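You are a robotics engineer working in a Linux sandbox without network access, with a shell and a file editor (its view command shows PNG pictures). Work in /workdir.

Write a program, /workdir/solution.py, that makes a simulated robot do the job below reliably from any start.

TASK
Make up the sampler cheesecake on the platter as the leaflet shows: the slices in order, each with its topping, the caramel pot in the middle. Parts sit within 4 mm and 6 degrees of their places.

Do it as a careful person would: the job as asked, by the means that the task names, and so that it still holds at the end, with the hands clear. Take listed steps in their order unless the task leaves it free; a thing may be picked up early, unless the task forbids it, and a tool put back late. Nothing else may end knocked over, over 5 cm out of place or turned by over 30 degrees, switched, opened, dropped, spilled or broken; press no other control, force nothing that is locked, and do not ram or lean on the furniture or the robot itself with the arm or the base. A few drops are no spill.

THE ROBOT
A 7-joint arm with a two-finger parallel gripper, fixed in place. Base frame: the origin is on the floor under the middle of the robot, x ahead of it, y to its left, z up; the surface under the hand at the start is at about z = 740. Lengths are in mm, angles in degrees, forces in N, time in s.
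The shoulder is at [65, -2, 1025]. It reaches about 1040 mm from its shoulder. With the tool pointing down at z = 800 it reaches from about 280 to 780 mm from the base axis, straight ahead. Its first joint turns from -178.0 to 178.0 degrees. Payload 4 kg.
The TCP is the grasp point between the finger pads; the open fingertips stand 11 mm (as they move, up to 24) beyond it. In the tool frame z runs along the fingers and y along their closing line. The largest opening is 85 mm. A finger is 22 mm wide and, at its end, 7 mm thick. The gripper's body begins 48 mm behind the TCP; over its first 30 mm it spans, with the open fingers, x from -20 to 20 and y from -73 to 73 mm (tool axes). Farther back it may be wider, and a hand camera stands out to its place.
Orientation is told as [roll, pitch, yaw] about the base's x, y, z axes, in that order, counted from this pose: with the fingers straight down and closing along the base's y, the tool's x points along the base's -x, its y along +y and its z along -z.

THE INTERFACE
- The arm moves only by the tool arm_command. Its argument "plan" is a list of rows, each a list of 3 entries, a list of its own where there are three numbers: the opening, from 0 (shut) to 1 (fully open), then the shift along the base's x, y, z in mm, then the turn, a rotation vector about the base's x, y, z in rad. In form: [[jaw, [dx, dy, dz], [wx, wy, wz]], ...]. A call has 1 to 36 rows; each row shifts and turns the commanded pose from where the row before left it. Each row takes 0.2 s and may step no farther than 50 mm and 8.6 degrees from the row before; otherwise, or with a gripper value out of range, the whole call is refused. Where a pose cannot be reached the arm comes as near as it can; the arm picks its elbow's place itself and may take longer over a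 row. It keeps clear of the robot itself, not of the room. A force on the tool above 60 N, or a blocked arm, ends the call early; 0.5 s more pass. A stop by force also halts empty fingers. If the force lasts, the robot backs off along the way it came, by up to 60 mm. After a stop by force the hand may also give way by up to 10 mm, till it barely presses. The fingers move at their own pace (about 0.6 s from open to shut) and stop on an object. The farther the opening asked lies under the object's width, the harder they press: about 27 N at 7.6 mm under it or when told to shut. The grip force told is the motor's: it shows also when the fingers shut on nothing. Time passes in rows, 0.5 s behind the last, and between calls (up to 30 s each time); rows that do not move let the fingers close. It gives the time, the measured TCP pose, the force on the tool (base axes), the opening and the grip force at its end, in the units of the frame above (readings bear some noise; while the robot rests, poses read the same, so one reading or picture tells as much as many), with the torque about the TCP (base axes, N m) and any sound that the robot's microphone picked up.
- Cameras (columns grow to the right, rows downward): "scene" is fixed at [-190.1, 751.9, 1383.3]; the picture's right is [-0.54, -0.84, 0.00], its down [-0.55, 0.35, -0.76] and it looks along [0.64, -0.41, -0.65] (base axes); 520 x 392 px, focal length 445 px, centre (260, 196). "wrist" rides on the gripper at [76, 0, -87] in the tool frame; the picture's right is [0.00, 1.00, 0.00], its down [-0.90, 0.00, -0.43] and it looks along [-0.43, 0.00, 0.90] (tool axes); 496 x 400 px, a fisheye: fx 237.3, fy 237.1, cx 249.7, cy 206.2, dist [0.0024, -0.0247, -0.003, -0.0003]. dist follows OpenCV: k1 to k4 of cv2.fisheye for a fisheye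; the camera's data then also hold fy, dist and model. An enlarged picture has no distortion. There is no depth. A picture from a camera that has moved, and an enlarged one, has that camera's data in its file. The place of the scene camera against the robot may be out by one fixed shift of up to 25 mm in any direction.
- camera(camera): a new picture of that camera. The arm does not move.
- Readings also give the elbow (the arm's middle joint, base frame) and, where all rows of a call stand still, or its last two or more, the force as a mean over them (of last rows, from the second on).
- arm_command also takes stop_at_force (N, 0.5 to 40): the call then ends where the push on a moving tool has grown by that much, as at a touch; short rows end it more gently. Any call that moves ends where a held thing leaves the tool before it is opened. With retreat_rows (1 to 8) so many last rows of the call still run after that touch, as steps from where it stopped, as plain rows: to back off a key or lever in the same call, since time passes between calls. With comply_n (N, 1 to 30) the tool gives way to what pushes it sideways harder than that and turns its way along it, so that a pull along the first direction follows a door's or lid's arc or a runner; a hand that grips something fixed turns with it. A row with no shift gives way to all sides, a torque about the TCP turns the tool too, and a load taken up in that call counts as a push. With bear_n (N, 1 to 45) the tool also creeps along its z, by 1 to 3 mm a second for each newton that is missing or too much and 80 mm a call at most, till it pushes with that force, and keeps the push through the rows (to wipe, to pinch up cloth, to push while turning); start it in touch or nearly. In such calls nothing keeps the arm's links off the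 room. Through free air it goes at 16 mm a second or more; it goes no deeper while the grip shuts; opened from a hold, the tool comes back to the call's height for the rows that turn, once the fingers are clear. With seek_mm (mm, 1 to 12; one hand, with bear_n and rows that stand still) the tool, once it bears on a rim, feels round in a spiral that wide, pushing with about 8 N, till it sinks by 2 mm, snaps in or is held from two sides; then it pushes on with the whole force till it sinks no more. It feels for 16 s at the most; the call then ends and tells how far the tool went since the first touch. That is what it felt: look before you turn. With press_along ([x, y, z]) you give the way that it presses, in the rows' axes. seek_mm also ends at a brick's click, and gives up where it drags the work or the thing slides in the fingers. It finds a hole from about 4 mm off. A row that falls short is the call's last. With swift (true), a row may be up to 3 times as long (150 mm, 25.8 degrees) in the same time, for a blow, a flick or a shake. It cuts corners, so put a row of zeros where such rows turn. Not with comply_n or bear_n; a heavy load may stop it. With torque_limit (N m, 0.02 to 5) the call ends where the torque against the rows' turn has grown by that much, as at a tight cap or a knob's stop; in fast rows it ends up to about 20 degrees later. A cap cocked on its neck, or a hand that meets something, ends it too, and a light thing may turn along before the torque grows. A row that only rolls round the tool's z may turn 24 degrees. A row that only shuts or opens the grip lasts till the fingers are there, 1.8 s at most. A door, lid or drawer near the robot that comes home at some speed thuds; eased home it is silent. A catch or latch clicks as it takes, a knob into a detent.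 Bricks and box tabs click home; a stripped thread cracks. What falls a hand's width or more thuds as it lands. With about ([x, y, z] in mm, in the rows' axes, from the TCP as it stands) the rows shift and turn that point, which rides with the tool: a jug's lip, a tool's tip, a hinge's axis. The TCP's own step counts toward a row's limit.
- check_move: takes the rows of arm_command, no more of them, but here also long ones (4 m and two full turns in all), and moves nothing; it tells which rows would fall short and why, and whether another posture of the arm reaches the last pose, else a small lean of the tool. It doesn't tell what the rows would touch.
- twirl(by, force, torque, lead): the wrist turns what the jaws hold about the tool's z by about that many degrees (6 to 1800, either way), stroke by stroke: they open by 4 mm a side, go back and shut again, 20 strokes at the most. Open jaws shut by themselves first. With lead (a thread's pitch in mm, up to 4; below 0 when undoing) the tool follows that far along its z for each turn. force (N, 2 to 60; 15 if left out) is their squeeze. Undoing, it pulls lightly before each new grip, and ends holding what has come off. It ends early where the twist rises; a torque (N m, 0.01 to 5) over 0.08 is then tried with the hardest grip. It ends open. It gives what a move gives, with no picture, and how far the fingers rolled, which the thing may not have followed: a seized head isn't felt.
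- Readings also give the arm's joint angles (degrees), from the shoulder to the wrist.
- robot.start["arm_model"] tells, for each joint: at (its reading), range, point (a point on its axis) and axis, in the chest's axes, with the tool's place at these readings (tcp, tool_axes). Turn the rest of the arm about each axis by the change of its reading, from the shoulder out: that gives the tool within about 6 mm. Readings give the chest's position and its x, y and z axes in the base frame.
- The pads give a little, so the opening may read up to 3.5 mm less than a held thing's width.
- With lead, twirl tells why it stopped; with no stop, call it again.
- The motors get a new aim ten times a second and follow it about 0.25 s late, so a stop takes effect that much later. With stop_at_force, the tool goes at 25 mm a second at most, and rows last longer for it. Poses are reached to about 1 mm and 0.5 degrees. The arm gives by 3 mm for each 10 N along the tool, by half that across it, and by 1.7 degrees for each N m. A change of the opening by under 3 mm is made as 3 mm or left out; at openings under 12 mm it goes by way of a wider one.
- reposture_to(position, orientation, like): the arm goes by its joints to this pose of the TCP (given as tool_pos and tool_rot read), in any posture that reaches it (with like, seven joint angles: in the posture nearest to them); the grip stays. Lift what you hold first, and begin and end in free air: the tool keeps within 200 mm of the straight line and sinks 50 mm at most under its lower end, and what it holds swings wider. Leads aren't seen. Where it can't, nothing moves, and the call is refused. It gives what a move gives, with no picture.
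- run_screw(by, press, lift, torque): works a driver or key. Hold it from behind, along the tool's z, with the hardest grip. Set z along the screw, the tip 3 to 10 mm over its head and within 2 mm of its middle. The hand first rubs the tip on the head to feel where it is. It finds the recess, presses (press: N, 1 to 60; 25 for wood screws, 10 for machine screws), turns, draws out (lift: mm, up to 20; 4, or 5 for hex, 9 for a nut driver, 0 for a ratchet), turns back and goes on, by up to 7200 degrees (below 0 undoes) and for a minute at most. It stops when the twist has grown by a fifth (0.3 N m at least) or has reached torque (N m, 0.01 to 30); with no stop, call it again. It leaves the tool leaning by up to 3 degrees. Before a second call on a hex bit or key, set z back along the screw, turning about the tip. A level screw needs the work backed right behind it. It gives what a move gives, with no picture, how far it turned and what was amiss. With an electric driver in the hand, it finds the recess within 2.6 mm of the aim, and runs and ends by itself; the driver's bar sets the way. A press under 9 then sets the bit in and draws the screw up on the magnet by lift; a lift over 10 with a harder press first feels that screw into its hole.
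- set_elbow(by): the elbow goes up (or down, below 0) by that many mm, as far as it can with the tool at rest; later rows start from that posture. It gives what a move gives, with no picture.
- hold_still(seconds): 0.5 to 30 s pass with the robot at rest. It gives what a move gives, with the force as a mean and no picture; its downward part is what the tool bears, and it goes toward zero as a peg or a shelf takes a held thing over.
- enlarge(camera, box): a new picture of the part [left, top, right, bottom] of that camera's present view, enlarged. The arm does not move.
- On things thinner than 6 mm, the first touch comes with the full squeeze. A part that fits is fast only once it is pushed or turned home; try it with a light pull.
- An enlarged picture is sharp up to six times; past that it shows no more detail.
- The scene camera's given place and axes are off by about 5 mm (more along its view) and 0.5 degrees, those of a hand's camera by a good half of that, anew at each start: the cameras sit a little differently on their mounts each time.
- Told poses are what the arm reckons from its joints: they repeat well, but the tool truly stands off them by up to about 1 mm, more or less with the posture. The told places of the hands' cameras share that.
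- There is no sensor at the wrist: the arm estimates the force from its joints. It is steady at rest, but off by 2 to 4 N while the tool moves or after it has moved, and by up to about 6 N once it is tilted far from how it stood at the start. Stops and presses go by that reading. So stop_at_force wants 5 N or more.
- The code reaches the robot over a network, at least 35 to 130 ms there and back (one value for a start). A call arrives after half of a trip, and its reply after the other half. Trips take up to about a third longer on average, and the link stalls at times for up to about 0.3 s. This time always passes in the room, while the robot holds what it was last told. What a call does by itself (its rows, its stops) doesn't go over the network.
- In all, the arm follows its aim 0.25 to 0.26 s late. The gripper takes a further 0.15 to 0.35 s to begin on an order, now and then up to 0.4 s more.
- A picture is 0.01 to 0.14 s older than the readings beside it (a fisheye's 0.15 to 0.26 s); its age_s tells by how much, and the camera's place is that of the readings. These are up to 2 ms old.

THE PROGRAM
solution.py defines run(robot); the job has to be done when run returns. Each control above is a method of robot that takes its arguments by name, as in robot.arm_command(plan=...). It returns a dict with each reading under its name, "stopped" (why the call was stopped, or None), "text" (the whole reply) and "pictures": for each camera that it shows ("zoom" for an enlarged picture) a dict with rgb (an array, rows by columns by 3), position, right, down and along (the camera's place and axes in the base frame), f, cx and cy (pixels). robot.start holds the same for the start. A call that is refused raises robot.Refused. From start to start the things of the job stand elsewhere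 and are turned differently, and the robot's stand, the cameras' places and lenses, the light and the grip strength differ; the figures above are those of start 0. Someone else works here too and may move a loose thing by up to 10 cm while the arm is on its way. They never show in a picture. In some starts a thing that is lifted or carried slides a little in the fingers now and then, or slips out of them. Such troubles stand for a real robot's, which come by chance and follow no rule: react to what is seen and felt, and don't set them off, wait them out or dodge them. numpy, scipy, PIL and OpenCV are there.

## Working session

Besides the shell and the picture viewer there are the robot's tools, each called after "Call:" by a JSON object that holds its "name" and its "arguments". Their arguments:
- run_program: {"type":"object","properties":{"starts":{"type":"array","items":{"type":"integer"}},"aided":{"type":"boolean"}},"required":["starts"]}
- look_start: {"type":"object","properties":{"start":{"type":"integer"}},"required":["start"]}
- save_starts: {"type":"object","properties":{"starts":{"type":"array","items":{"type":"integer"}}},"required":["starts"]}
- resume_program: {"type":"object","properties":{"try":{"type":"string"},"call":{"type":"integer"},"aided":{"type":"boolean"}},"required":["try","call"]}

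Start 0 reads:
time: 0.0
tool_pos: [225.8, 404.5, 991.8]
tool_rot: [0.0, 0.0, 0.0]
contact_force: [0.0, 0.0, 0.0]
ft_torque: [0.0, 0.0, 0.0]
width: 85.0
grip_force: 0.0
joint angles: [67.4, 20.3, -0.1, 91.8, 0.1, 67.9, 112.4]
elbow: [121.0, 133.0, 1419.2]
chest position: [0.2, -0.2, 1024.8]
chest axes: [[1.0, 0.0, 0.0], [0.0, 1.0, 0.0], [0.0, 0.0, 1.0]]
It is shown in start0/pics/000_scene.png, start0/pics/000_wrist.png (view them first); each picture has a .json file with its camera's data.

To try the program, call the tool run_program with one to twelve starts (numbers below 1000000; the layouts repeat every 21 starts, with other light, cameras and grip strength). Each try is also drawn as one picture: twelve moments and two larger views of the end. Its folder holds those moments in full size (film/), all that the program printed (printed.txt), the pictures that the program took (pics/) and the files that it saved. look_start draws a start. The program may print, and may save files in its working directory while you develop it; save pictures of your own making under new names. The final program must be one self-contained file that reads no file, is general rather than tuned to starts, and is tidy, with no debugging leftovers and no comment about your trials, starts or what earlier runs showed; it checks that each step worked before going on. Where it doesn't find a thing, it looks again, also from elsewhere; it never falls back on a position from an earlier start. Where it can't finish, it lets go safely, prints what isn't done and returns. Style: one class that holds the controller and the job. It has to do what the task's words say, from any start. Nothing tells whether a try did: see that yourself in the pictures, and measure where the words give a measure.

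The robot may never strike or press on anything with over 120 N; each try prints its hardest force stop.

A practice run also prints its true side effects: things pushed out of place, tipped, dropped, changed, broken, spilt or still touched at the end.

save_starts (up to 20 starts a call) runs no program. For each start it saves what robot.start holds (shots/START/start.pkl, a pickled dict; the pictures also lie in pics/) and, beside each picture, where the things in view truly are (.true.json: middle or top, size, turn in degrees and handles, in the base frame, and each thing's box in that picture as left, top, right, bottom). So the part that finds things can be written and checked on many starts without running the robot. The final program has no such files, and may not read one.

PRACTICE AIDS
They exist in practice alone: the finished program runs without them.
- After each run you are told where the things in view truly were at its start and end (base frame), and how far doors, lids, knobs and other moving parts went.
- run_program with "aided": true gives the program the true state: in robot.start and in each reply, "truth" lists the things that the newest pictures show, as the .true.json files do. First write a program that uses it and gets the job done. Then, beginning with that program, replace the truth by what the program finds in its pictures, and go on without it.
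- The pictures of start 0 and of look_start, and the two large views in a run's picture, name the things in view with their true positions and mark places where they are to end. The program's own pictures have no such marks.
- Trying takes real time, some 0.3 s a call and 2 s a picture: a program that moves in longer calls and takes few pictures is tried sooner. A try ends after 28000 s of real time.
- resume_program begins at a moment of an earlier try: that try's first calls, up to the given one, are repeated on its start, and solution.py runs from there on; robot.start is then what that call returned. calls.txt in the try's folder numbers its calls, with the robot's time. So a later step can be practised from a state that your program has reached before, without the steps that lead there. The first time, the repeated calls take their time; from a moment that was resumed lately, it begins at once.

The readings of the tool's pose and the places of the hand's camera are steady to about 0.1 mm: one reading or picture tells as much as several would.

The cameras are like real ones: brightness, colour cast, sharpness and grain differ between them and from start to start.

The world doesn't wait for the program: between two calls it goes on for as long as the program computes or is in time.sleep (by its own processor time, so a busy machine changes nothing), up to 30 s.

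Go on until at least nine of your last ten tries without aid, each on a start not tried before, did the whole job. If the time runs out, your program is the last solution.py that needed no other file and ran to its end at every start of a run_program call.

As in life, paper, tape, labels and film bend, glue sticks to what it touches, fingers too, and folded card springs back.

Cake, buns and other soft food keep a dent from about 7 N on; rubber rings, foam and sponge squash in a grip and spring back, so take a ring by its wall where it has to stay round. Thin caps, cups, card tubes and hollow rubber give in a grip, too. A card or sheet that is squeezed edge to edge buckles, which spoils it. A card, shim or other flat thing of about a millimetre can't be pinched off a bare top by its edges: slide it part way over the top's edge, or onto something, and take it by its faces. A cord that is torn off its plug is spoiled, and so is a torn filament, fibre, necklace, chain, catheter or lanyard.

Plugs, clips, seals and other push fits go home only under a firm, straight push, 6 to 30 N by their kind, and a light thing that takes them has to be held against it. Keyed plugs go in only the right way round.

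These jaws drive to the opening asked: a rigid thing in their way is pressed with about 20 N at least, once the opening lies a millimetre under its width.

```bash
cd /workdir; ls -laR . | head -50; cat start0/pics/*.json; nproc; free -g; python3 -c "import numpy, scipy, cv2, PIL; print(numpy.__version__, scipy.__version__, cv2.__version__, PIL.__version__)"; pip list 2>/dev/null
```

```text
.:
total 16
drwxr-xr-x  4 agent agent 4096 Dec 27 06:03 .
drwxr-xr-x 22 root  root  4096 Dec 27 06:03 ..
drwxr-xr-x  2 agent agent 4096 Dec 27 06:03 pics
drwxr-xr-x  3 agent agent 4096 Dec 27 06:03 start0

./pics:
total 8
drwxr-xr-x 2 agent agent 4096 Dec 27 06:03 .
drwxr-xr-x 4 agent agent 4096 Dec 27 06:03 ..

./start0:
total 12
drwxr-xr-x 3 agent agent 4096 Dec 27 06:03 .
drwxr-xr-x 4 agent agent 4096 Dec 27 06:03 ..
drwxr-xr-x 2 agent agent 4096 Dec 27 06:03 pics

./start0/pics:
total 648
drwxr-xr-x 2 agent agent   4096 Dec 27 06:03 .
drwxr-xr-x 3 agent agent   4096 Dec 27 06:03 ..
-rw-r--r-- 1 agent agent    196 Jan  1  1970 000_scene.json
-rw-r--r-- 1 agent agent 340925 Jan  1  1970 000_scene.png
-rw-r--r-- 1 agent agent    268 Jan  1  1970 000_wrist.json
-rw-r--r-- 1 agent agent 302404 Jan  1  1970 000_wrist.png
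{"position": [-190.1, 751.9, 1383.3], "right": [-0.537, -0.8436, 0.0], "down": [-0.5524, 0.3516, -0.7558], "along": [0.6376, -0.4058, -0.6548], "f": 445.2, "cx": 260.0, "cy": 196.0, "age_s": 0.09}{"position": [149.1, 405.1, 1079.5], "right": [0.0, 1.0, -0.0003], "down": [0.9018, 0.0001, 0.4322], "along": [0.4322, -0.0003, -0.9018], "f": 237.3, "cx": 249.7, "cy": 206.2, "fy": 237.1, "dist": [0.0024, -0.0247, -0.003, -0.0003], "model": "fisheye", "age_s": 0.237}2
               total        used        free      shared  buff/cache   available
Mem:               3           0           3           0           0           3
Swap:              0           0           0
2.3.5 1.16.1 4.12.0 12.3.0
```

View /workdir/start0/pics/000_scene.png

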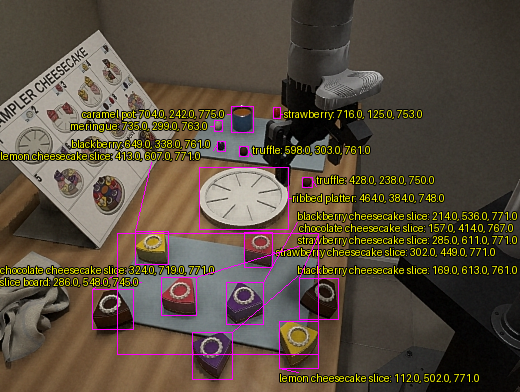

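View /workdir/start0/pics/000_wrist.png

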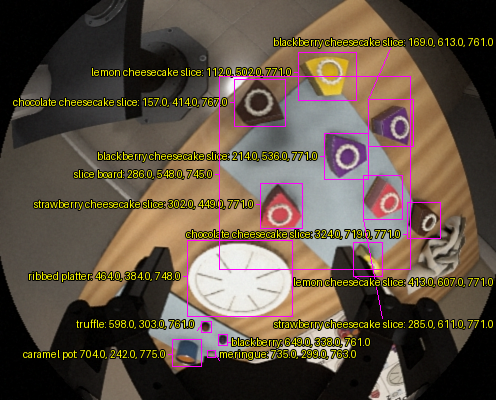

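Call:
{"name": "save_starts", "arguments": {"starts": [0,1,2,3,4,5,6,7,8,9,10,11,12,13,14,15,16,17,18,19]}}

```text
shots/0: start.pkl, pics/000_scene.true.json, pics/000_wrist.true.json
shots/1: start.pkl, pics/000_scene.true.json, pics/000_wrist.true.json
shots/2: start.pkl, pics/000_scene.true.json, pics/000_wrist.true.json
shots/3: start.pkl, pics/000_scene.true.json, pics/000_wrist.true.json
shots/4: start.pkl, pics/000_scene.true.json, pics/000_wrist.true.json
shots/5: start.pkl, pics/000_scene.true.json, pics/000_wrist.true.json
shots/6: start.pkl, pics/000_scene.true.json, pics/000_wrist.true.json
shots/7: start.pkl, pics/000_scene.true.json, pics/000_wrist.true.json
shots/8: start.pkl, pics/000_scene.true.json, pics/000_wrist.true.json
shots/9: start.pkl, pics/000_scene.true.json, pics/000_wrist.true.json
shots/10: start.pkl, pics/000_scene.true.json, pics/000_wrist.true.json
shots/11: start.pkl, pics/000_scene.true.json, pics/000_wrist.true.json
shots/12: start.pkl, pics/000_scene.true.json, pics/000_wrist.true.json
shots/13: start.pkl, pics/000_scene.true.json, pics/000_wrist.true.json
shots/14: start.pkl, pics/000_scene.true.json, pics/000_wrist.true.json
shots/15: start.pkl, pics/000_scene.true.json, pics/000_wrist.true.json
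shots/16: start.pkl, pics/000_scene.true.json, pics/000_wrist.true.json
shots/17: start.pkl, pics/000_scene.true.json, pics/000_wrist.true.json
shots/18: start.pkl, pics/000_scene.true.json, pics/000_wrist.true.json
shots/19: start.pkl, pics/000_scene.true.json, pics/000_wrist.true.json
```

```bash
cd /workdir; ls -R shots | head -30; cat shots/0/pics/*scene*.true.json; python3 -c "
import pickle
d=pickle.load(open('shots/0/start.pkl','rb'))
for k,v in d.items():
    if k!='pictures': print(k,':',v)
print({k:list(v) for k,v in d['pictures'].items()})
"
```

```text
shots:
0
1
10
11
12
13
14
15
16
17
18
19
2
3
4
5
6
7
8
9

shots/0:
pics
start.pkl

shots/0/pics:
000_scene.json
000_scene.png
000_scene.true.json
{"time_s": 0.0, "things": [{"name": "ribbed platter", "centre": [464.0, 384.0, 748.0], "size": [192.0, 192.0, 17.0], "yaw": -41.0, "tilt": 0, "foot_top_z": [740.0, 757.0], "box": [199, 167, 288, 229]}, {"name": "strawberry cheesecake slice", "centre": [302.0, 449.0, 771.0], "size": [50.0, 58.0, 41.0], "yaw": -116.0, "tilt": 0, "foot_top_z": [750.0, 791.0], "box": [244, 232, 272, 267]}, {"name": "lemon cheesecake slice", "centre": [112.0, 502.0, 771.0], "size": [50.0, 58.0, 41.0], "yaw": -170.0, "tilt": 0, "foot_top_z": [750.0, 791.0], "box": [279, 321, 318, 368]}, {"name": "chocolate cheesecake slice", "centre": [324.0, 719.0, 771.0], "size": [50.0, 58.0, 41.0], "yaw": 163.0, "tilt": 0, "foot_top_z": [750.0, 791.0], "box": [92, 289, 133, 329]}, {"name": "blackberry cheesecake slice", "centre": [169.0, 613.0, 761.0], "size": [50.0, 58.0, 41.0], "yaw": 102.0, "tilt": 0, "foot_top_z": [740.0, 781.0], "box": [192, 332, 232, 379]}, {"name": "strawberry cheesecake slice", "centre": [285.0, 611.0, 771.0], "size": [50.0, 58.0, 41.0], "yaw": 135.0, "tilt": 0, "foot_top_z": [750.0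, 791.0], "box": [161, 277, 196, 315]}, {"name": "lemon cheesecake slice", "centre": [413.0, 607.0, 771.0], "size": [50.0, 58.0, 41.0], "yaw": 135.0, "tilt": 0, "foot_top_z": [750.0, 791.0], "box": [135, 231, 168, 264]}, {"name": "chocolate cheesecake slice", "centre": [157.0, 414.0, 767.0], "size": [50.0, 58.0, 41.0], "yaw": 125.0, "tilt": 17, "foot_top_z": [737.0, 796.0], "box": [299, 278, 338, 319]}, {"name": "blackberry cheesecake slice", "centre": [214.0, 536.0, 771.0], "size": [50.0, 58.0, 41.0], "yaw": -77.0, "tilt": 0, "foot_top_z": [750.0, 791.0], "box": [226, 282, 263, 324]}, {"name": "meringue", "centre": [735.0, 299.0, 763.0], "size": [20.0, 20.0, 26.0], "yaw": -55.0, "tilt": 0, "foot_top_z": [750.0, 776.0], "box": [214, 120, 222, 131]}, {"name": "truffle", "centre": [428.0, 238.0, 750.0], "size": [21.0, 21.0, 21.0], "yaw": -153.0, "tilt": 104, "foot_top_z": [734.0, 767.0], "box": [302, 177, 312, 187]}, {"name": "strawberry", "centre": [716.0, 125.0, 753.0], "size": [21.0, 21.0, 27.0], "yaw": -39.0, "tilt": 0, "foot_top_z": [740.0, 767.0], "box": [273, 107, 280, 118]}, {"name": "truffle", "centre": [598.0, 303.0, 761.0], "size": [21.0, 21.0, 21.0], "yaw": -102.0, "tilt": 0, "foot_top_z": [750.0, 771.0], "box": [239, 146, 248, 156]}, {"name": "blackberry", "centre": [649.0, 338.0, 761.0], "size": [21.0, 21.0, 23.0], "yaw": 79.0, "tilt": 0, "foot_top_z": [750.0, 773.0], "box": [217, 141, 225, 151]}, {"name": "caramel pot", "centre": [704.0, 242.0, 775.0], "size": [55.0, 55.0, 51.0], "yaw": 55.0, "tilt": 0, "foot_top_z": [750.0, 801.0], "box": [231, 106, 253, 132]}, {"name": "slice board", "centre": [286.0, 548.0, 745.0], "size": [200.0, 340.0, 10.0], "yaw": -45.0, "tilt": 0, "foot_top_z": [740.0, 750.0], "box": [117, 233, 318, 354]}]}stopped : None
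text : time: 0.0
tool_pos: [225.8, 404.5, 991.8]
tool_rot: [0.0, 0.0, 0.0]
contact_force: [0.0, 0.0, 0.0]
ft_torque: [0.0, 0.0, 0.0]
width: 85.0
grip_force: 0.0
joint angles: [67.4, 20.3, -0.1, 91.8, 0.1, 67.9, 112.4]
elbow: [121.0, 133.0, 1419.2]
chest position: [0.2, -0.2, 1024.8]
chest axes: [[1.0, 0.0, 0.0], [0.0, 1.0, 0.0], [0.0, 0.0, 1.0]]
time : 0.0
tool_pos : [225.8, 404.5, 991.8]
tool_rot : [0.0, 0.0, 0.0]
contact_force : [0.0, 0.0, 0.0]
ft_torque : [0.0, 0.0, 0.0]
width : 85.0
grip_force : 0.0
joint angles : [67.4, 20.3, -0.1, 91.8, 0.1, 67.9, 112.4]
elbow : [121.0, 133.0, 1419.2]
chest position : [0.2, -0.2, 1024.8]
chest axes : [[1.0, 0.0, 0.0], [0.0, 1.0, 0.0], [0.0, 0.0, 1.0]]
arm_model : {'at': [67.43, 20.29, -0.14, 91.78, 0.05, 67.93, 112.38], 'range': [[-175.0, 175.0], [-126.0, 126.0], [-175.0, 175.0], [2.0, 145.0], [-175.0, 175.0], [-117.0, 117.0], [-175.0, 175.0]], 'point': [[60.0, 0.0, -128.4], [65.0, -2.1, 0.0], [98.8, 62.9, 197.3], [121.0, 132.7, 394.7], [188.7, 313.7, 316.3], [226.0, 404.5, 276.5], [225.8, 404.5, 109.1]], 'axis': [[0.0, 0.0, 1.0], [-0.9234, 0.3838, 0.0], [-0.1331, -0.3203, -0.9379], [-0.9243, 0.3816, 0.0009], [-0.3533, -0.8567, 0.3758], [-0.9245, 0.3813, 0.0], [0.0, 0.0001, 1.0]], 'slides': [False, False, False, False, False, False, False], 'tcp': [225.8, 404.5, -33.0], 'tool_axes': [[-1.0, 0.0005, 0.0], [0.0005, 1.0, -0.0001], [0.0, -0.0001, -1.0]]}
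{'scene': ['position', 'right', 'down', 'along', 'f', 'cx', 'cy', 'age_s', 'rgb'], 'wrist': ['position', 'right', 'down', 'along', 'f', 'cx', 'cy', 'fy', 'dist', 'model', 'age_s', 'rgb']}
```

```bash
cd /workdir; mkdir -p v; cat > montage.py <<'E'
import pickle, numpy as np, cv2,sys
def mont(ims,cols):
    h=max(i.shape[0] for i in ims); w=max(i.shape[1] for i in ims)
    rows=(len(ims)+cols-1)//cols
    M=np.zeros((rows*h,cols*w,3),np.uint8)
    for k,i in enumerate(ims):
        M[(k//cols)*h:(k//cols)*h+i.shape[0],(k%cols)*w:(k%cols)*w+i.shape[1]]=i
    return M
if __name__=='__main__':
  for g in range(0,20,9):
    ims=[]
    for s in range(g,min(g+9,20)):
        d=pickle.load(open(f'shots/{s}/start.pkl','rb'))
        im=d['pictures']['scene']['rgb'][:,:,::-1].copy()
        cv2.putText(im,str(s),(5,20),0,0.7,(0,255,0),2)
        ims.append(im)
        print(s,d['tool_pos'],d['tool_rot'],d['pictures']['scene']['position'],d['pictures']['scene']['f'],d['pictures']['wrist']['f'],d['chest position'],im.shape)
    cv2.imwrite(f'v/scene{g}.png',mont(ims,3))
E
python3 montage.py
```

```text
0 [225.8, 404.5, 991.8] [0.0, 0.0, 0.0] [-190.1  751.9 1383.3] 445.2 237.3 [0.2, -0.2, 1024.8] (392, 520, 3)
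1 [342.6, 298.0, 1011.1] [0.0, 0.0, 0.0] [-623.5  539.4 1544.1] 538.5 237.3 [-0.1, 0.2, 1024.7] (392, 520, 3)
2 [470.1, 94.7, 1089.2] [0.0, 0.0, 0.0] [ -24.8  619.  1528.9] 453.6 237.3 [0.2, -0.1, 1024.7] (392, 520, 3)
3 [479.5, -42.9, 1034.1] [0.0, 0.0, 0.1] [ 166.6 -262.9 1715. ] 401.1 237.3 [0.1, 0.0, 1024.7] (392, 520, 3)
4 [461.3, -48.0, 1049.3] [0.0, 0.0, 0.0] [-404.5  813.9 1717.2] 538.5 237.3 [0.1, -0.1, 1024.7] (392, 520, 3)
5 [533.4, -27.3, 1002.0] [0.0, 0.0, 0.0] [-257.9  291.1 1379.6] 503.7 237.3 [0.2, 0.0, 1024.9] (392, 520, 3)
6 [445.8, 310.8, 1061.4] [0.0, -0.1, -0.1] [-267.8  424.4 1368.4] 464.2 237.3 [0.1, -0.0, 1024.8] (392, 520, 3)
7 [306.6, 371.2, 980.5] [0.1, -0.1, -0.1] [-511.   614.4 1637. ] 538.5 237.3 [-0.1, 0.2, 1024.7] (392, 520, 3)
8 [168.5, 409.6, 1005.5] [0.0, 0.0, 0.0] [ 482.8  -67.4 2054.9] 514.2 237.3 [0.0, 0.0, 1024.9] (392, 520, 3)
9 [416.6, 143.6, 999.2] [0.1, 0.0, 0.0] [-194.7  627.  1414.8] 454.1 237.3 [0.0, 0.1, 1024.8] (392, 520, 3)
10 [393.5, 264.6, 1057.3] [0.0, 0.0, 0.0] [-407.6  432.6 1724. ] 538.5 237.3 [0.1, -0.0, 1024.8] (392, 520, 3)
11 [441.8, -3.1, 1073.7] [0.0, -0.1, 0.0] [-144.2  445.1 1545.6] 433.1 237.3 [-0.1, -0.1, 1024.8] (392, 520, 3)
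12 [471.5, 195.1, 983.7] [0.0, -0.1, 0.0] [-163.4  653.6 1444.1] 486.5 237.3 [0.1, 0.1, 1025.1] (392, 520, 3)
13 [273.6, 349.6, 1079.5] [0.0, 0.0, 0.0] [-296.6  295.2 1356.6] 538.5 237.3 [0.0, -0.0, 1024.9] (392, 520, 3)
14 [550.9, -53.6, 1006.1] [0.0, 0.0, 0.0] [-241.5  364.9 1562.6] 483.6 237.3 [-0.0, -0.1, 1024.9] (392, 520, 3)
15 [216.4, 406.1, 1074.8] [0.1, 0.0, -0.1] [-454.1  396.9 1757.7] 538.5 237.3 [0.0, 0.1, 1024.7] (392, 520, 3)
16 [180.0, 451.9, 1007.0] [0.1, 0.0, 0.0] [-375.5  165.6 1350.9] 406.5 237.3 [-0.1, 0.2, 1024.7] (392, 520, 3)
17 [542.0, 37.7, 986.7] [0.0, 0.0, 0.0] [ -26.9  360.2 1612.6] 450.1 237.3 [0.0, 0.0, 1024.7] (392, 520, 3)
18 [483.5, 249.6, 1019.0] [0.1, -0.1, 0.1] [-112.   552.9 1551.9] 423.1 237.3 [0.0, -0.0, 1024.9] (392, 520, 3)
19 [166.5, 428.7, 1043.1] [0.0, 0.0, 0.0] [ -63.7  808.5 1343.9] 456.5 237.3 [0.1, -0.0, 1024.8] (392, 520, 3)
```

View /workdir/v/scene0.png

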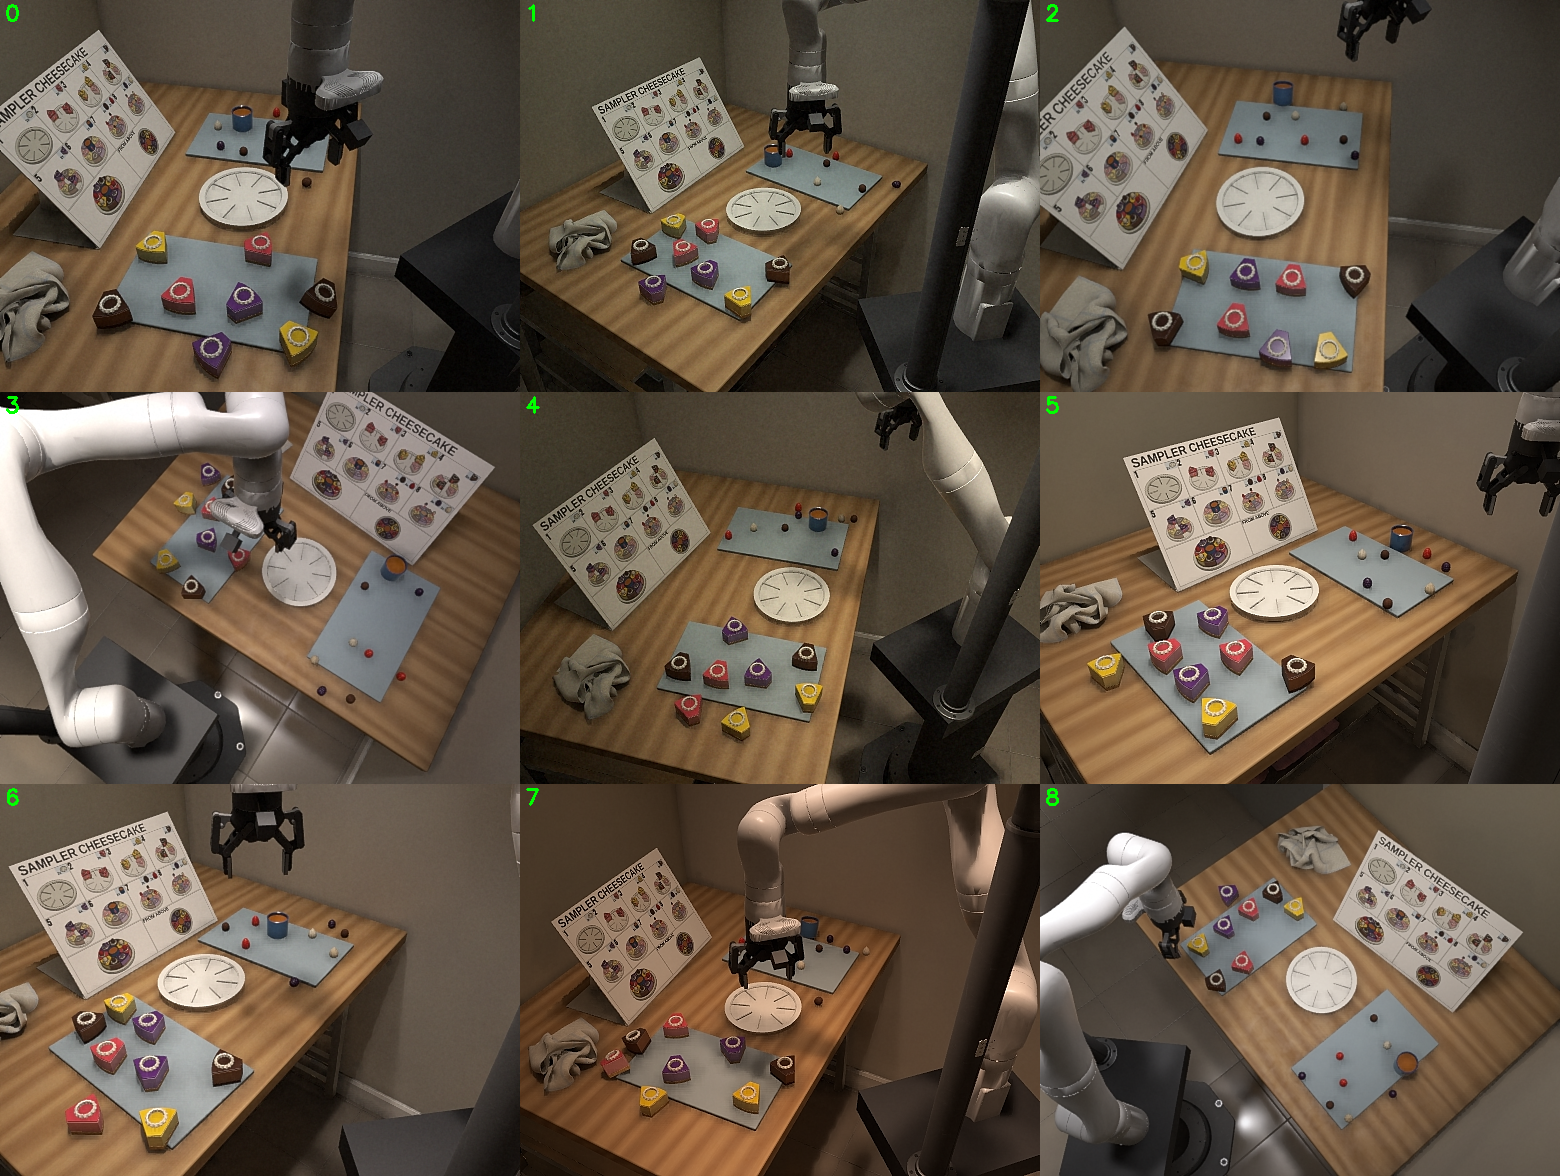

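View /workdir/v/scene9.png

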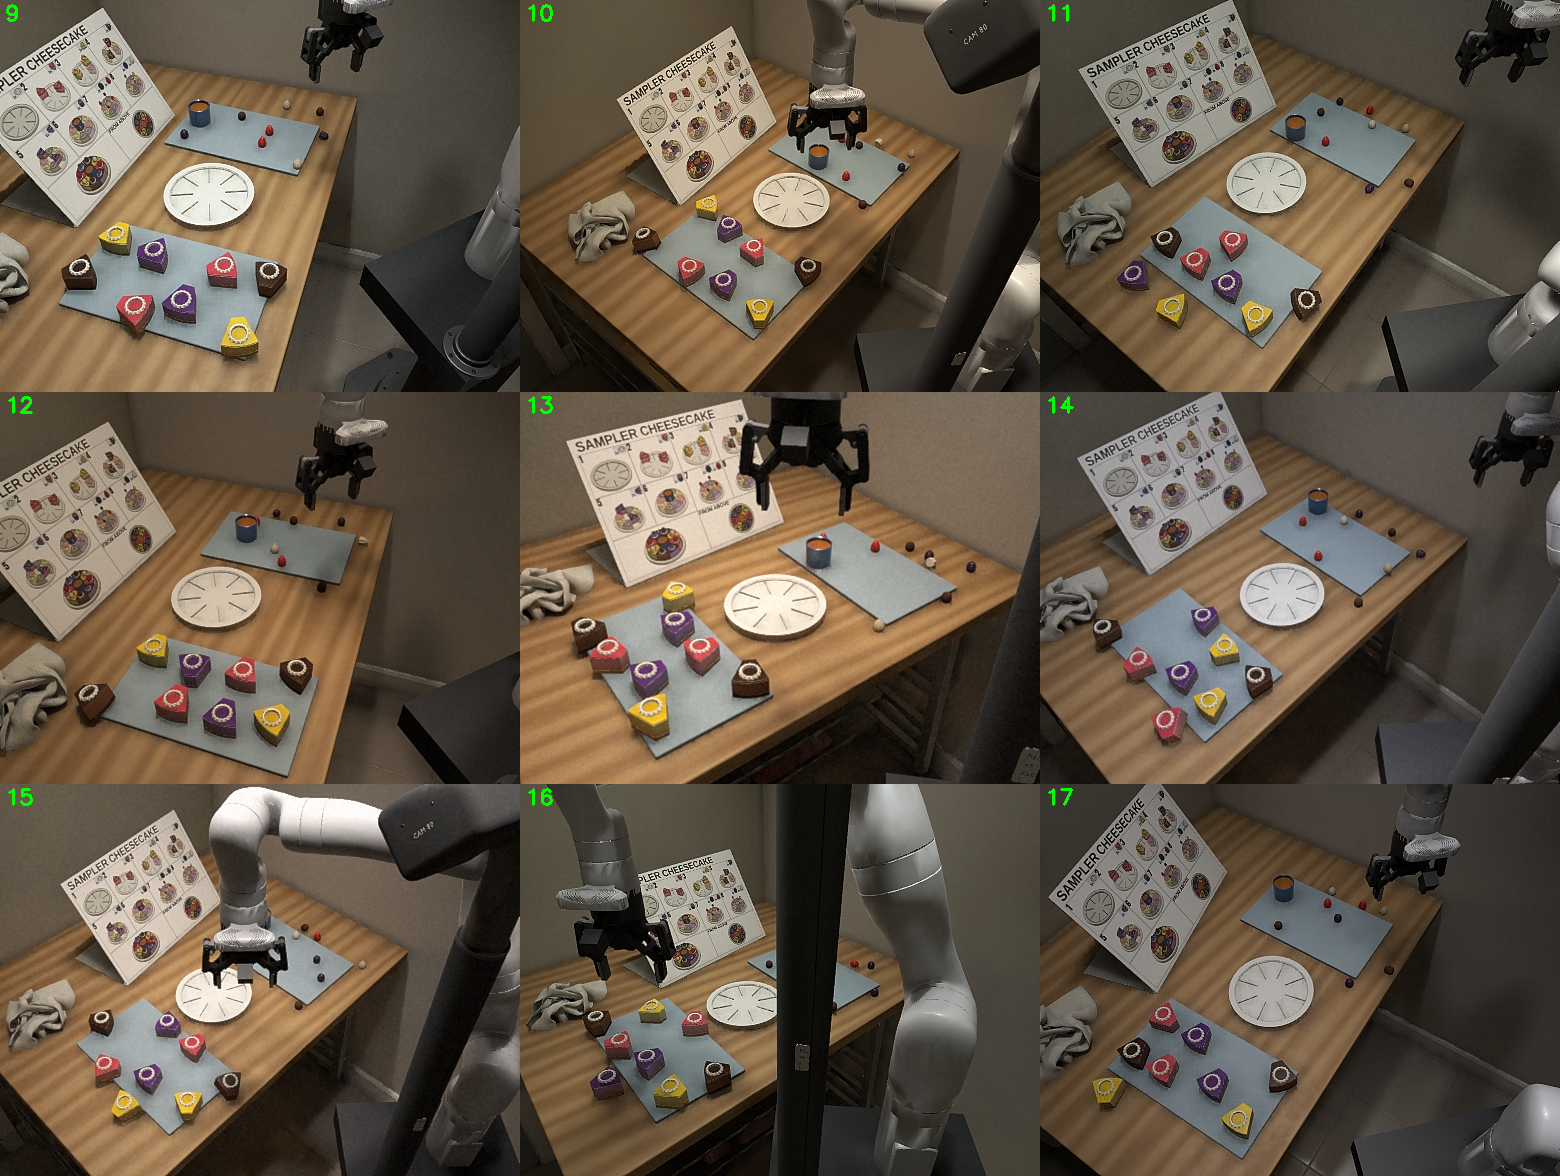

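Call:
{"name": "save_starts", "arguments": {"starts": [20,21,22,23,24,25,26,27,28,29,30,31,32,33,34,35,36,37,38,39]}}

```text
shots/20: start.pkl, pics/000_scene.true.json, pics/000_wrist.true.json
shots/21: start.pkl, pics/000_scene.true.json, pics/000_wrist.true.json
shots/22: start.pkl, pics/000_scene.true.json, pics/000_wrist.true.json
shots/23: start.pkl, pics/000_scene.true.json, pics/000_wrist.true.json
shots/24: start.pkl, pics/000_scene.true.json, pics/000_wrist.true.json
shots/25: start.pkl, pics/000_scene.true.json, pics/000_wrist.true.json
shots/26: start.pkl, pics/000_scene.true.json, pics/000_wrist.true.json
shots/27: start.pkl, pics/000_scene.true.json, pics/000_wrist.true.json
shots/28: start.pkl, pics/000_scene.true.json, pics/000_wrist.true.json
shots/29: start.pkl, pics/000_scene.true.json, pics/000_wrist.true.json
shots/30: start.pkl, pics/000_scene.true.json, pics/000_wrist.true.json
shots/31: start.pkl, pics/000_scene.true.json, pics/000_wrist.true.json
shots/32: start.pkl, pics/000_scene.true.json, pics/000_wrist.true.json
shots/33: start.pkl, pics/000_scene.true.json, pics/000_wrist.true.json
shots/34: start.pkl, pics/000_scene.true.json, pics/000_wrist.true.json
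shots/35: start.pkl, pics/000_scene.true.json, pics/000_wrist.true.json
shots/36: start.pkl, pics/000_scene.true.json, pics/000_wrist.true.json
shots/37: start.pkl, pics/000_scene.true.json, pics/000_wrist.true.json
shots/38: start.pkl, pics/000_scene.true.json, pics/000_wrist.true.json
shots/39: start.pkl, pics/000_scene.true.json, pics/000_wrist.true.json
```

```bash
cd /workdir; cat > tr.py <<'E'
import json,sys
def truth(s):
    T={}
    for c in ('scene','wrist'):
        for t in json.load(open(f'shots/{s}/pics/000_{c}.true.json'))['things']:
            T[(t['name'],tuple(t['centre']))]=t
    return list(T.values())
if __name__=='__main__':
  import numpy as np
  for s in map(int,sys.argv[1:]):
    print('---',s)
    for t in sorted(truth(s),key=lambda t:t['name']):
        print(t['name'][:22].ljust(22),t['centre'],'r=%d'%np.hypot(*t['centre'][:2]),t['size'],t['yaw'],t['tilt'],t['foot_top_z'],{k:v for k,v in t.items() if k not in('name','centre','size','yaw','tilt','foot_top_z','box')} or '')
E
python3 tr.py 0 1 2 3
```

```text
--- 0
blackberry             [649.0, 338.0, 761.0] r=731 [21.0, 21.0, 23.0] 79.0 0 [750.0, 773.0] 
blackberry cheesecake  [169.0, 613.0, 761.0] r=635 [50.0, 58.0, 41.0] 102.0 0 [740.0, 781.0] 
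blackberry cheesecake  [214.0, 536.0, 771.0] r=577 [50.0, 58.0, 41.0] -77.0 0 [750.0, 791.0] 
caramel pot            [704.0, 242.0, 775.0] r=744 [55.0, 55.0, 51.0] 55.0 0 [750.0, 801.0] 
chocolate cheesecake s [324.0, 719.0, 771.0] r=788 [50.0, 58.0, 41.0] 163.0 0 [750.0, 791.0] 
chocolate cheesecake s [157.0, 414.0, 767.0] r=442 [50.0, 58.0, 41.0] 125.0 17 [737.0, 796.0] 
lemon cheesecake slice [112.0, 502.0, 771.0] r=514 [50.0, 58.0, 41.0] -170.0 0 [750.0, 791.0] 
lemon cheesecake slice [413.0, 607.0, 771.0] r=734 [50.0, 58.0, 41.0] 135.0 0 [750.0, 791.0] 
meringue               [735.0, 299.0, 763.0] r=793 [20.0, 20.0, 26.0] -55.0 0 [750.0, 776.0] 
ribbed platter         [464.0, 384.0, 748.0] r=602 [192.0, 192.0, 17.0] -41.0 0 [740.0, 757.0] 
slice board            [286.0, 548.0, 745.0] r=618 [200.0, 340.0, 10.0] -45.0 0 [740.0, 750.0] 
strawberry             [716.0, 125.0, 753.0] r=726 [21.0, 21.0, 27.0] -39.0 0 [740.0, 767.0] 
strawberry cheesecake  [302.0, 449.0, 771.0] r=541 [50.0, 58.0, 41.0] -116.0 0 [750.0, 791.0] 
strawberry cheesecake  [285.0, 611.0, 771.0] r=674 [50.0, 58.0, 41.0] 135.0 0 [750.0, 791.0] 
truffle                [428.0, 238.0, 750.0] r=489 [21.0, 21.0, 21.0] -153.0 104 [734.0, 767.0] 
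truffle                [598.0, 303.0, 761.0] r=670 [21.0, 21.0, 21.0] -102.0 0 [750.0, 771.0] 
--- 1
blackberry             [567.0, -17.0, 750.0] r=567 [21.0, 21.0, 23.0] 133.0 101 [734.0, 766.0] 
blackberry cheesecake  [248.0, 635.0, 761.0] r=681 [50.0, 58.0, 41.0] 13.0 0 [740.0, 781.0] 
blackberry cheesecake  [269.0, 523.0, 771.0] r=588 [50.0, 58.0, 41.0] 137.0 0 [750.0, 791.0] 
chocolate cheesecake s [374.0, 665.0, 771.0] r=762 [50.0, 58.0, 41.0] -160.0 0 [750.0, 791.0] 
chocolate cheesecake s [253.0, 372.0, 771.0] r=449 [50.0, 58.0, 41.0] -88.0 0 [750.0, 791.0] 
lemon cheesecake slice [170.0, 461.0, 771.0] r=491 [50.0, 58.0, 41.0] 16.0 0 [750.0, 791.0] 
lemon cheesecake slice [457.0, 586.0, 771.0] r=743 [50.0, 58.0, 41.0] 137.0 0 [750.0, 791.0] 
meringue               [605.0, 199.0, 763.0] r=636 [20.0, 20.0, 26.0] -118.0 0 [750.0, 776.0] 
meringue               [476.0, 169.0, 753.0] r=505 [20.0, 20.0, 26.0] 81.0 0 [740.0, 766.0] 
ribbed platter         [509.0, 364.0, 748.0] r=625 [192.0, 192.0, 17.0] -50.0 0 [740.0, 757.0] 
strawberry             [774.0, 245.0, 763.0] r=811 [21.0, 21.0, 27.0] -22.0 0 [750.0, 777.0] 
strawberry             [749.0, 107.0, 753.0] r=756 [21.0, 21.0, 27.0] -165.0 0 [740.0, 767.0] 
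strawberry cheesecake  [418.0, 509.0, 771.0] r=658 [50.0, 58.0, 41.0] 9.0 0 [750.0, 791.0] 
strawberry cheesecake  [352.0, 572.0, 771.0] r=671 [50.0, 58.0, 41.0] -155.0 0 [750.0, 791.0] 
truffle                [549.0, 87.0, 761.0] r=555 [21.0, 21.0, 21.0] 89.0 0 [750.0, 771.0] 
truffle                [699.0, 148.0, 761.0] r=714 [21.0, 21.0, 21.0] -177.0 0 [750.0, 771.0] 
--- 2
blackberry             [507.0, 60.0, 761.0] r=510 [21.0, 21.0, 23.0] 159.0 0 [750.0, 773.0] 
blackberry cheesecake  [387.0, 439.0, 771.0] r=585 [50.0, 58.0, 41.0] 135.0 0 [750.0, 791.0] 
blackberry cheesecake  [234.0, 473.0, 771.0] r=527 [50.0, 58.0, 41.0] 129.0 0 [750.0, 791.0] 
chocolate cheesecake s [383.0, 615.0, 771.0] r=724 [50.0, 58.0, 41.0] -36.0 0 [750.0, 791.0] 
chocolate cheesecake s [255.0, 278.0, 771.0] r=377 [50.0, 58.0, 41.0] 79.0 0 [750.0, 791.0] 
lemon cheesecake slice [180.0, 408.0, 771.0] r=445 [50.0, 58.0, 41.0] 154.0 0 [750.0, 791.0] 
lemon cheesecake slice [460.0, 513.0, 771.0] r=689 [50.0, 58.0, 41.0] -127.0 0 [750.0, 791.0] 
meringue               [706.0, 89.0, 763.0] r=711 [20.0, 20.0, 26.0] -123.0 0 [750.0, 776.0] 
meringue               [668.0, -41.0, 753.0] r=669 [20.0, 20.0, 26.0] 133.0 0 [740.0, 766.0] 
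ribbed platter         [532.0, 313.0, 748.0] r=617 [192.0, 192.0, 17.0] 43.0 0 [740.0, 757.0] 
strawberry             [720.0, 253.0, 763.0] r=763 [21.0, 21.0, 27.0] -39.0 0 [750.0, 777.0] 
strawberry             [619.0, 125.0, 763.0] r=631 [21.0, 21.0, 27.0] -96.0 0 [750.0, 777.0] 
strawberry cheesecake  [325.0, 377.0, 771.0] r=497 [50.0, 58.0, 41.0] 135.0 0 [750.0, 791.0] 
strawberry cheesecake  [320.0, 505.0, 771.0] r=597 [50.0, 58.0, 41.0] 135.0 0 [750.0, 791.0] 
truffle                [564.0, 47.0, 761.0] r=565 [21.0, 21.0, 21.0] 34.0 0 [750.0, 771.0] 
truffle                [748.0, 150.0, 761.0] r=762 [21.0, 21.0, 21.0] 43.0 0 [750.0, 771.0] 
--- 3
blackberry             [341.0, -306.0, 750.0] r=458 [21.0, 21.0, 23.0] 78.0 101 [736.0, 764.0] 
blackberry cheesecake  [687.0, 267.0, 761.0] r=737 [50.0, 58.0, 41.0] -122.0 0 [740.0, 781.0] 
blackberry cheesecake  [509.0, 144.0, 771.0] r=528 [50.0, 58.0, 41.0] -56.0 0 [750.0, 791.0] 
chocolate cheesecake s [679.0, 175.0, 771.0] r=701 [50.0, 58.0, 41.0] 87.0 0 [750.0, 791.0] 
chocolate cheesecake s [379.0, 89.0, 771.0] r=389 [50.0, 58.0, 41.0] 100.0 0 [750.0, 791.0] 
lemon cheesecake slice [403.0, 196.0, 771.0] r=448 [50.0, 58.0, 41.0] -127.0 0 [750.0, 791.0] 
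lemon cheesecake slice [574.0, 258.0, 765.0] r=629 [50.0, 58.0, 41.0] -168.0 16 [735.0, 795.0] 
meringue               [479.0, -313.0, 763.0] r=572 [20.0, 20.0, 26.0] 152.0 0 [750.0, 776.0] 
meringue               [392.0, -256.0, 763.0] r=468 [20.0, 20.0, 26.0] -10.0 0 [750.0, 776.0] 
ribbed platter         [570.0, -105.0, 748.0] r=579 [192.0, 192.0, 17.0] -91.0 0 [740.0, 757.0] 
strawberry             [471.0, -448.0, 753.0] r=650 [21.0, 21.0, 27.0] -66.0 0 [740.0, 767.0] 
strawberry             [475.0, -357.0, 763.0] r=594 [21.0, 21.0, 27.0] 4.0 0 [750.0, 777.0] 
strawberry cheesecake  [512.0, 48.0, 771.0] r=514 [50.0, 58.0, 41.0] -100.0 0 [750.0, 791.0] 
strawberry cheesecake  [592.0, 179.0, 771.0] r=618 [50.0, 58.0, 41.0] 87.0 0 [750.0, 791.0] 
truffle                [359.0, -371.0, 751.0] r=516 [21.0, 21.0, 21.0] -10.0 162 [737.0, 765.0] 
truffle                [624.0, -268.0, 761.0] r=679 [21.0, 21.0, 21.0] -97.0 0 [750.0, 771.0] 
```

Call:
{"name": "look_start", "arguments": {"start": 5}}

```text
time: 0.0
tool_pos: [533.4, -27.3, 1002.0]
tool_rot: [0.0, 0.0, 0.0]
contact_force: [0.0, 0.0, 0.0]
ft_torque: [0.0, 0.0, 0.0]
width: 85.3
grip_force: 0.1
joint angles: [25.5, 28.8, 46.1, 84.4, -21.0, 75.7, -157.7]
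elbow: [250.1, 82.0, 1391.0]
chest position: [0.2, 0.0, 1024.9]
chest axes: [[1.0, 0.0, 0.0], [0.0, 1.0, 0.0], [0.0, 0.0, 1.0]]
pictures: runs/003_start5/pics/000_scene.png, runs/003_start5/pics/000_wrist.png
```

```bash
cd /workdir; cat > solution.py <<'E'
import numpy as np, cv2
def run(robot):
    def sv(n,r,k='zoom'):
        p=r['pictures'][k]
        print(n,{a:b for a,b in p.items() if a!='rgb'},p['rgb'].shape)
    print(robot.start.keys())
    print(robot.start.get('truth'))
    r=robot.enlarge(camera='scene',box=[75,15,295,205]); sv('a',r); print(r['text'])
    for b in ([80,50,170,120],[150,30,240,100],[190,25,280,95],[95,100,185,170],[160,75,250,145],[130,130,220,200],[200,100,290,170],[185,165,290,240],[310,125,400,195],[90,225,220,325]):
        r=robot.enlarge(camera='scene',box=b); sv('b',r)
E
```

```text
(no output)
```

Call:
{"name": "run_program", "arguments": {"starts": [5], "aided": true}}

```text
start 5: the program ran to its end; ended at 1 s after 11 calls; force stops 0; side effects: none; picture: runs/004_start5/film.png
truly, at the start (base frame, mm): ribbed platter middle [619.0, 404.0, 748.0], turned 34.0 degrees; strawberry cheesecake slice middle [395.0, 448.0, 771.0], turned 135.0 degrees; lemon cheesecake slice middle [251.0, 461.0, 771.0], turned -10.0 degrees; chocolate cheesecake slice middle [467.0, 611.0, 771.0], turned 18.0 degrees; blackberry cheesecake slice middle [490.0, 507.0, 771.0], turned 146.0 degrees; strawberry cheesecake slice middle [391.0, 576.0, 771.0], turned 135.0 degrees; lemon cheesecake slice middle [351.0, 671.0, 761.0], turned 30.0 degrees; chocolate cheesecake slice middle [358.0, 344.0, 771.0], turned -138.0 degrees; blackberry cheesecake slice middle [329.0, 514.0, 771.0], turned 135.0 degrees;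 strawberry middle [793.0, 49.0, 753.0], turned 74.0 degrees; meringue middle [767.0, 208.0, 763.0], turned 31.0 degrees; truffle middle [575.0, 165.0, 761.0], turned 147.0 degrees; blackberry middle [735.0, 14.0, 751.0], turned -175.0 degrees; strawberry middle [853.0, 226.0, 763.0], turned -11.0 degrees; meringue middle [633.0, 69.0, 763.0], turned 31.0 degrees; truffle middle [769.0, 153.0, 761.0], turned -108.0 degrees
truly, at the end (base frame, mm): ribbed platter middle [619.0, 404.0, 748.0], turned 34.0 degrees; strawberry cheesecake slice middle [395.0, 448.0, 771.0], turned 135.0 degrees; lemon cheesecake slice middle [251.0, 461.0, 771.0], turned -10.0 degrees; chocolate cheesecake slice middle [467.0, 611.0, 771.0], turned 18.0 degrees; blackberry cheesecake slice middle [490.0, 507.0, 771.0], turned 146.0 degrees; strawberry cheesecake slice middle [391.0, 576.0, 771.0], turned 135.0 degrees; lemon cheesecake slice middle [351.0, 671.0, 761.0], turned 30.0 degrees; chocolate cheesecake slice middle [358.0, 344.0, 771.0], turned -138.0 degrees; blackberry cheesecake slice middle [329.0, 514.0, 771.0], turned 135.0 degrees; strawberry middle [793.0, 49.0, 753.0], turned 74.0 degrees; meringue middle [767.0, 208.0, 763.0], turned 31.0 degrees; truffle middle [575.0, 165.0, 761.0], turned 147.0 degrees; blackberry middle [735.0, 14.0, 751.0], turned -175.0 degrees; strawberry middle [853.0, 226.0, 763.0], turned -11.0 degrees; meringue middle [633.0, 69.0, 763.0], turned 31.0 degrees; truffle middle [769.0, 153.0, 761.0], turned -108.0 degrees
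n': array([-257.9,  291.1, 1379.6]), 'right': array([ 0.0567, -0.9984,  0.    ]), 'down': array([-0.5677, -0.0322, -0.8226]), 'along': array([ 0.8213,  0.0466, -0.5686]), 'f': 2820.9, 'cx': 1016.0, 'cy': 817.6, 'age_s': 0.04} (392, 520, 3)
b {'position': array([-257.9,  291.1, 1379.6]), 'right': array([ 0.0567, -0.9984,  0.    ]), 'down': array([-0.5677, -0.0322, -0.8226]), 'along': array([ 0.8213,  0.0466, -0.5686]), 'f': 2820.9, 'cx': 624.0, 'cy': 929.6, 'age_s': 0.053} (392, 520, 3)
b {'position': array([-257.9,  291.1, 1379.6]), 'right': array([ 0.0567, -0.9984,  0.    ]), 'down': array([-0.5677, -0.0322, -0.8226]), 'along': array([ 0.8213,  0.0466, -0.5686]), 'f': 2820.9, 'cx': 400.0, 'cy': 957.6, 'age_s': 0.022} (392, 520, 3)
b {'position': array([-257.9,  291.1, 1379.6]), 'right': array([ 0.0567, -0.9984,  0.    ]), 'down': array([-0.5677, -0.0322, -0.8226]), 'along': array([ 0.8213,  0.0466, -0.5686]), 'f': 2820.9, 'cx': 932.0, 'cy': 537.6, 'age_s': 0.045} (392, 520, 3)
b {'position': array([-257.9,  291.1, 1379.6]), 'right': array([ 0.0567, -0.9984,  0.    ]), 'down': array([-0.5677, -0.0322, -0.8226]), 'along': array([ 0.8213,  0.0466, -0.5686]), 'f': 2820.9, 'cx': 568.0, 'cy': 677.6, 'age_s': 0.025} (392, 520, 3)
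b {'position': array([-257.9,  291.1, 1379.6]), 'right': array([ 0.0567, -0.9984,  0.    ]), 'down': array([-0.5677, -0.0322, -0.8226]), 'along': array([ 0.8213,  0.0466, -0.5686]), 'f': 2820.9, 'cx': 736.0, 'cy': 369.6, 'age_s': 0.048} (392, 520, 3)
b {'position': array([-257.9,  291.1, 1379.6]), 'right': array([ 0.0567, -0.9984,  0.    ]), 'down': array([-0.5677, -0.0322, -0.8226]), 'along': array([ 0.8213,  0.0466, -0.5686]), 'f': 2820.9, 'cx': 344.0, 'cy': 537.6, 'age_s': 0.038} (392, 520, 3)
b {'position': array([-257.9,  291.1, 1379.6]), 'right': array([ 0.0567, -0.9984,  0.    ]), 'down': array([-0.5677, -0.0322, -0.8226]), 'along': array([ 0.8213,  0.0466, -0.5686]), 'f': 2494.7, 'cx': 371.4, 'cy': 163.8, 'age_s': 0.027} (392, 520, 3)
b {'position': array([-257.9,  291.1, 1379.6]), 'right': array([ 0.0567, -0.9984,  0.    ]), 'down': array([-0.5677, -0.0322, -0.8226]), 'along': array([ 0.8213,  0.0466, -0.5686]), 'f': 2820.9, 'cx': -272.0, 'cy': 397.6, 'age_s': 0.04} (392, 520, 3)
b {'position': array([-257.9,  291.1, 1379.6]), 'right': array([ 0.0567, -0.9984,  0.    ]), 'down': array([-0.5677, -0.0322, -0.8226]), 'along': array([ 0.8213,  0.0466, -0.5686]), 'f': 1974.6, 'cx': 671.6, 'cy': -113.7, 'age_s': 0.054} (392, 520, 3)
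```

```bash
cd /workdir; ls runs/004_start5 runs/004_start5/pics; head -c 1500 runs/004_start5/printed.txt; python3 -c "
from montage import *
import glob
f=sorted(glob.glob('runs/004_start5/pics/*zoom*.png'))
cv2.imwrite('v/a.png',mont([cv2.imread(x) for x in f[:9]],3))
cv2.imwrite('v/b.png',mont([cv2.imread(x) for x in f[9:]],2))
"
```

```text
runs/004_start5:
calls.txt
film
film.png
pics
printed.txt
solution.py

runs/004_start5/pics:
000_scene.json
000_scene.png
000_wrist.json
000_wrist.png
001_zoom.json
001_zoom.png
002_zoom.json
002_zoom.png
003_zoom.json
003_zoom.png
004_zoom.json
004_zoom.png
005_zoom.json
005_zoom.png
006_zoom.json
006_zoom.png
007_zoom.json
007_zoom.png
008_zoom.json
008_zoom.png
009_zoom.json
009_zoom.png
010_zoom.json
010_zoom.png
011_zoom.json
011_zoom.png
dict_keys(['stopped', 'text', 'time', 'tool_pos', 'tool_rot', 'contact_force', 'ft_torque', 'width', 'grip_force', 'joint angles', 'elbow', 'chest position', 'chest axes', 'truth', 'pictures', 'arm_model'])
[{'name': 'ribbed platter', 'centre': [619.0, 404.0, 748.0], 'size': [192.0, 192.0, 17.0], 'yaw': 34.0, 'tilt': 0, 'foot_top_z': [740.0, 757.0]}, {'name': 'strawberry cheesecake slice', 'centre': [395.0, 448.0, 771.0], 'size': [50.0, 58.0, 41.0], 'yaw': 135.0, 'tilt': 0, 'foot_top_z': [750.0, 791.0]}, {'name': 'lemon cheesecake slice', 'centre': [251.0, 461.0, 771.0], 'size': [50.0, 58.0, 41.0], 'yaw': -10.0, 'tilt': 0, 'foot_top_z': [750.0, 791.0]}, {'name': 'chocolate cheesecake slice', 'centre': [467.0, 611.0, 771.0], 'size': [50.0, 58.0, 41.0], 'yaw': 18.0, 'tilt': 0, 'foot_top_z': [750.0, 791.0]}, {'name': 'blackberry cheesecake slice', 'centre': [490.0, 507.0, 771.0], 'size': [50.0, 58.0, 41.0], 'yaw': 146.0, 'tilt': 0, 'foot_top_z': [750.0, 791.0]}, {'name': 'strawberry cheesecake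 slice', 'centre': [391.0, 576.0, 771.0], 'size': [50.0, 58.0, 41.0], 'yaw': 135.0, 'tilt': 0, 'foot_top_z': [750.0, 791.0]}, {'name': 'lemon cheesecake slice', 'centre': [351.0, 671.0, 761.0], 'size': [50.0, 58.0, 41.0], 'yaw': 30.0, 'tilt': 0, 'foot_top_z': [740.0, 781.0]}, {'name': 'chocolate cheesecake slice', 'centre': [358.0, 344.0, 771.0], 'size': [50.0, 58.0, 41.0], 'yaw': -138.0, 'tilt': 0, 'foot_top_z': [750.0, 791.0]}, {'name': 'blackberry cheesecake slice', 'centre': [329.0, 514
```

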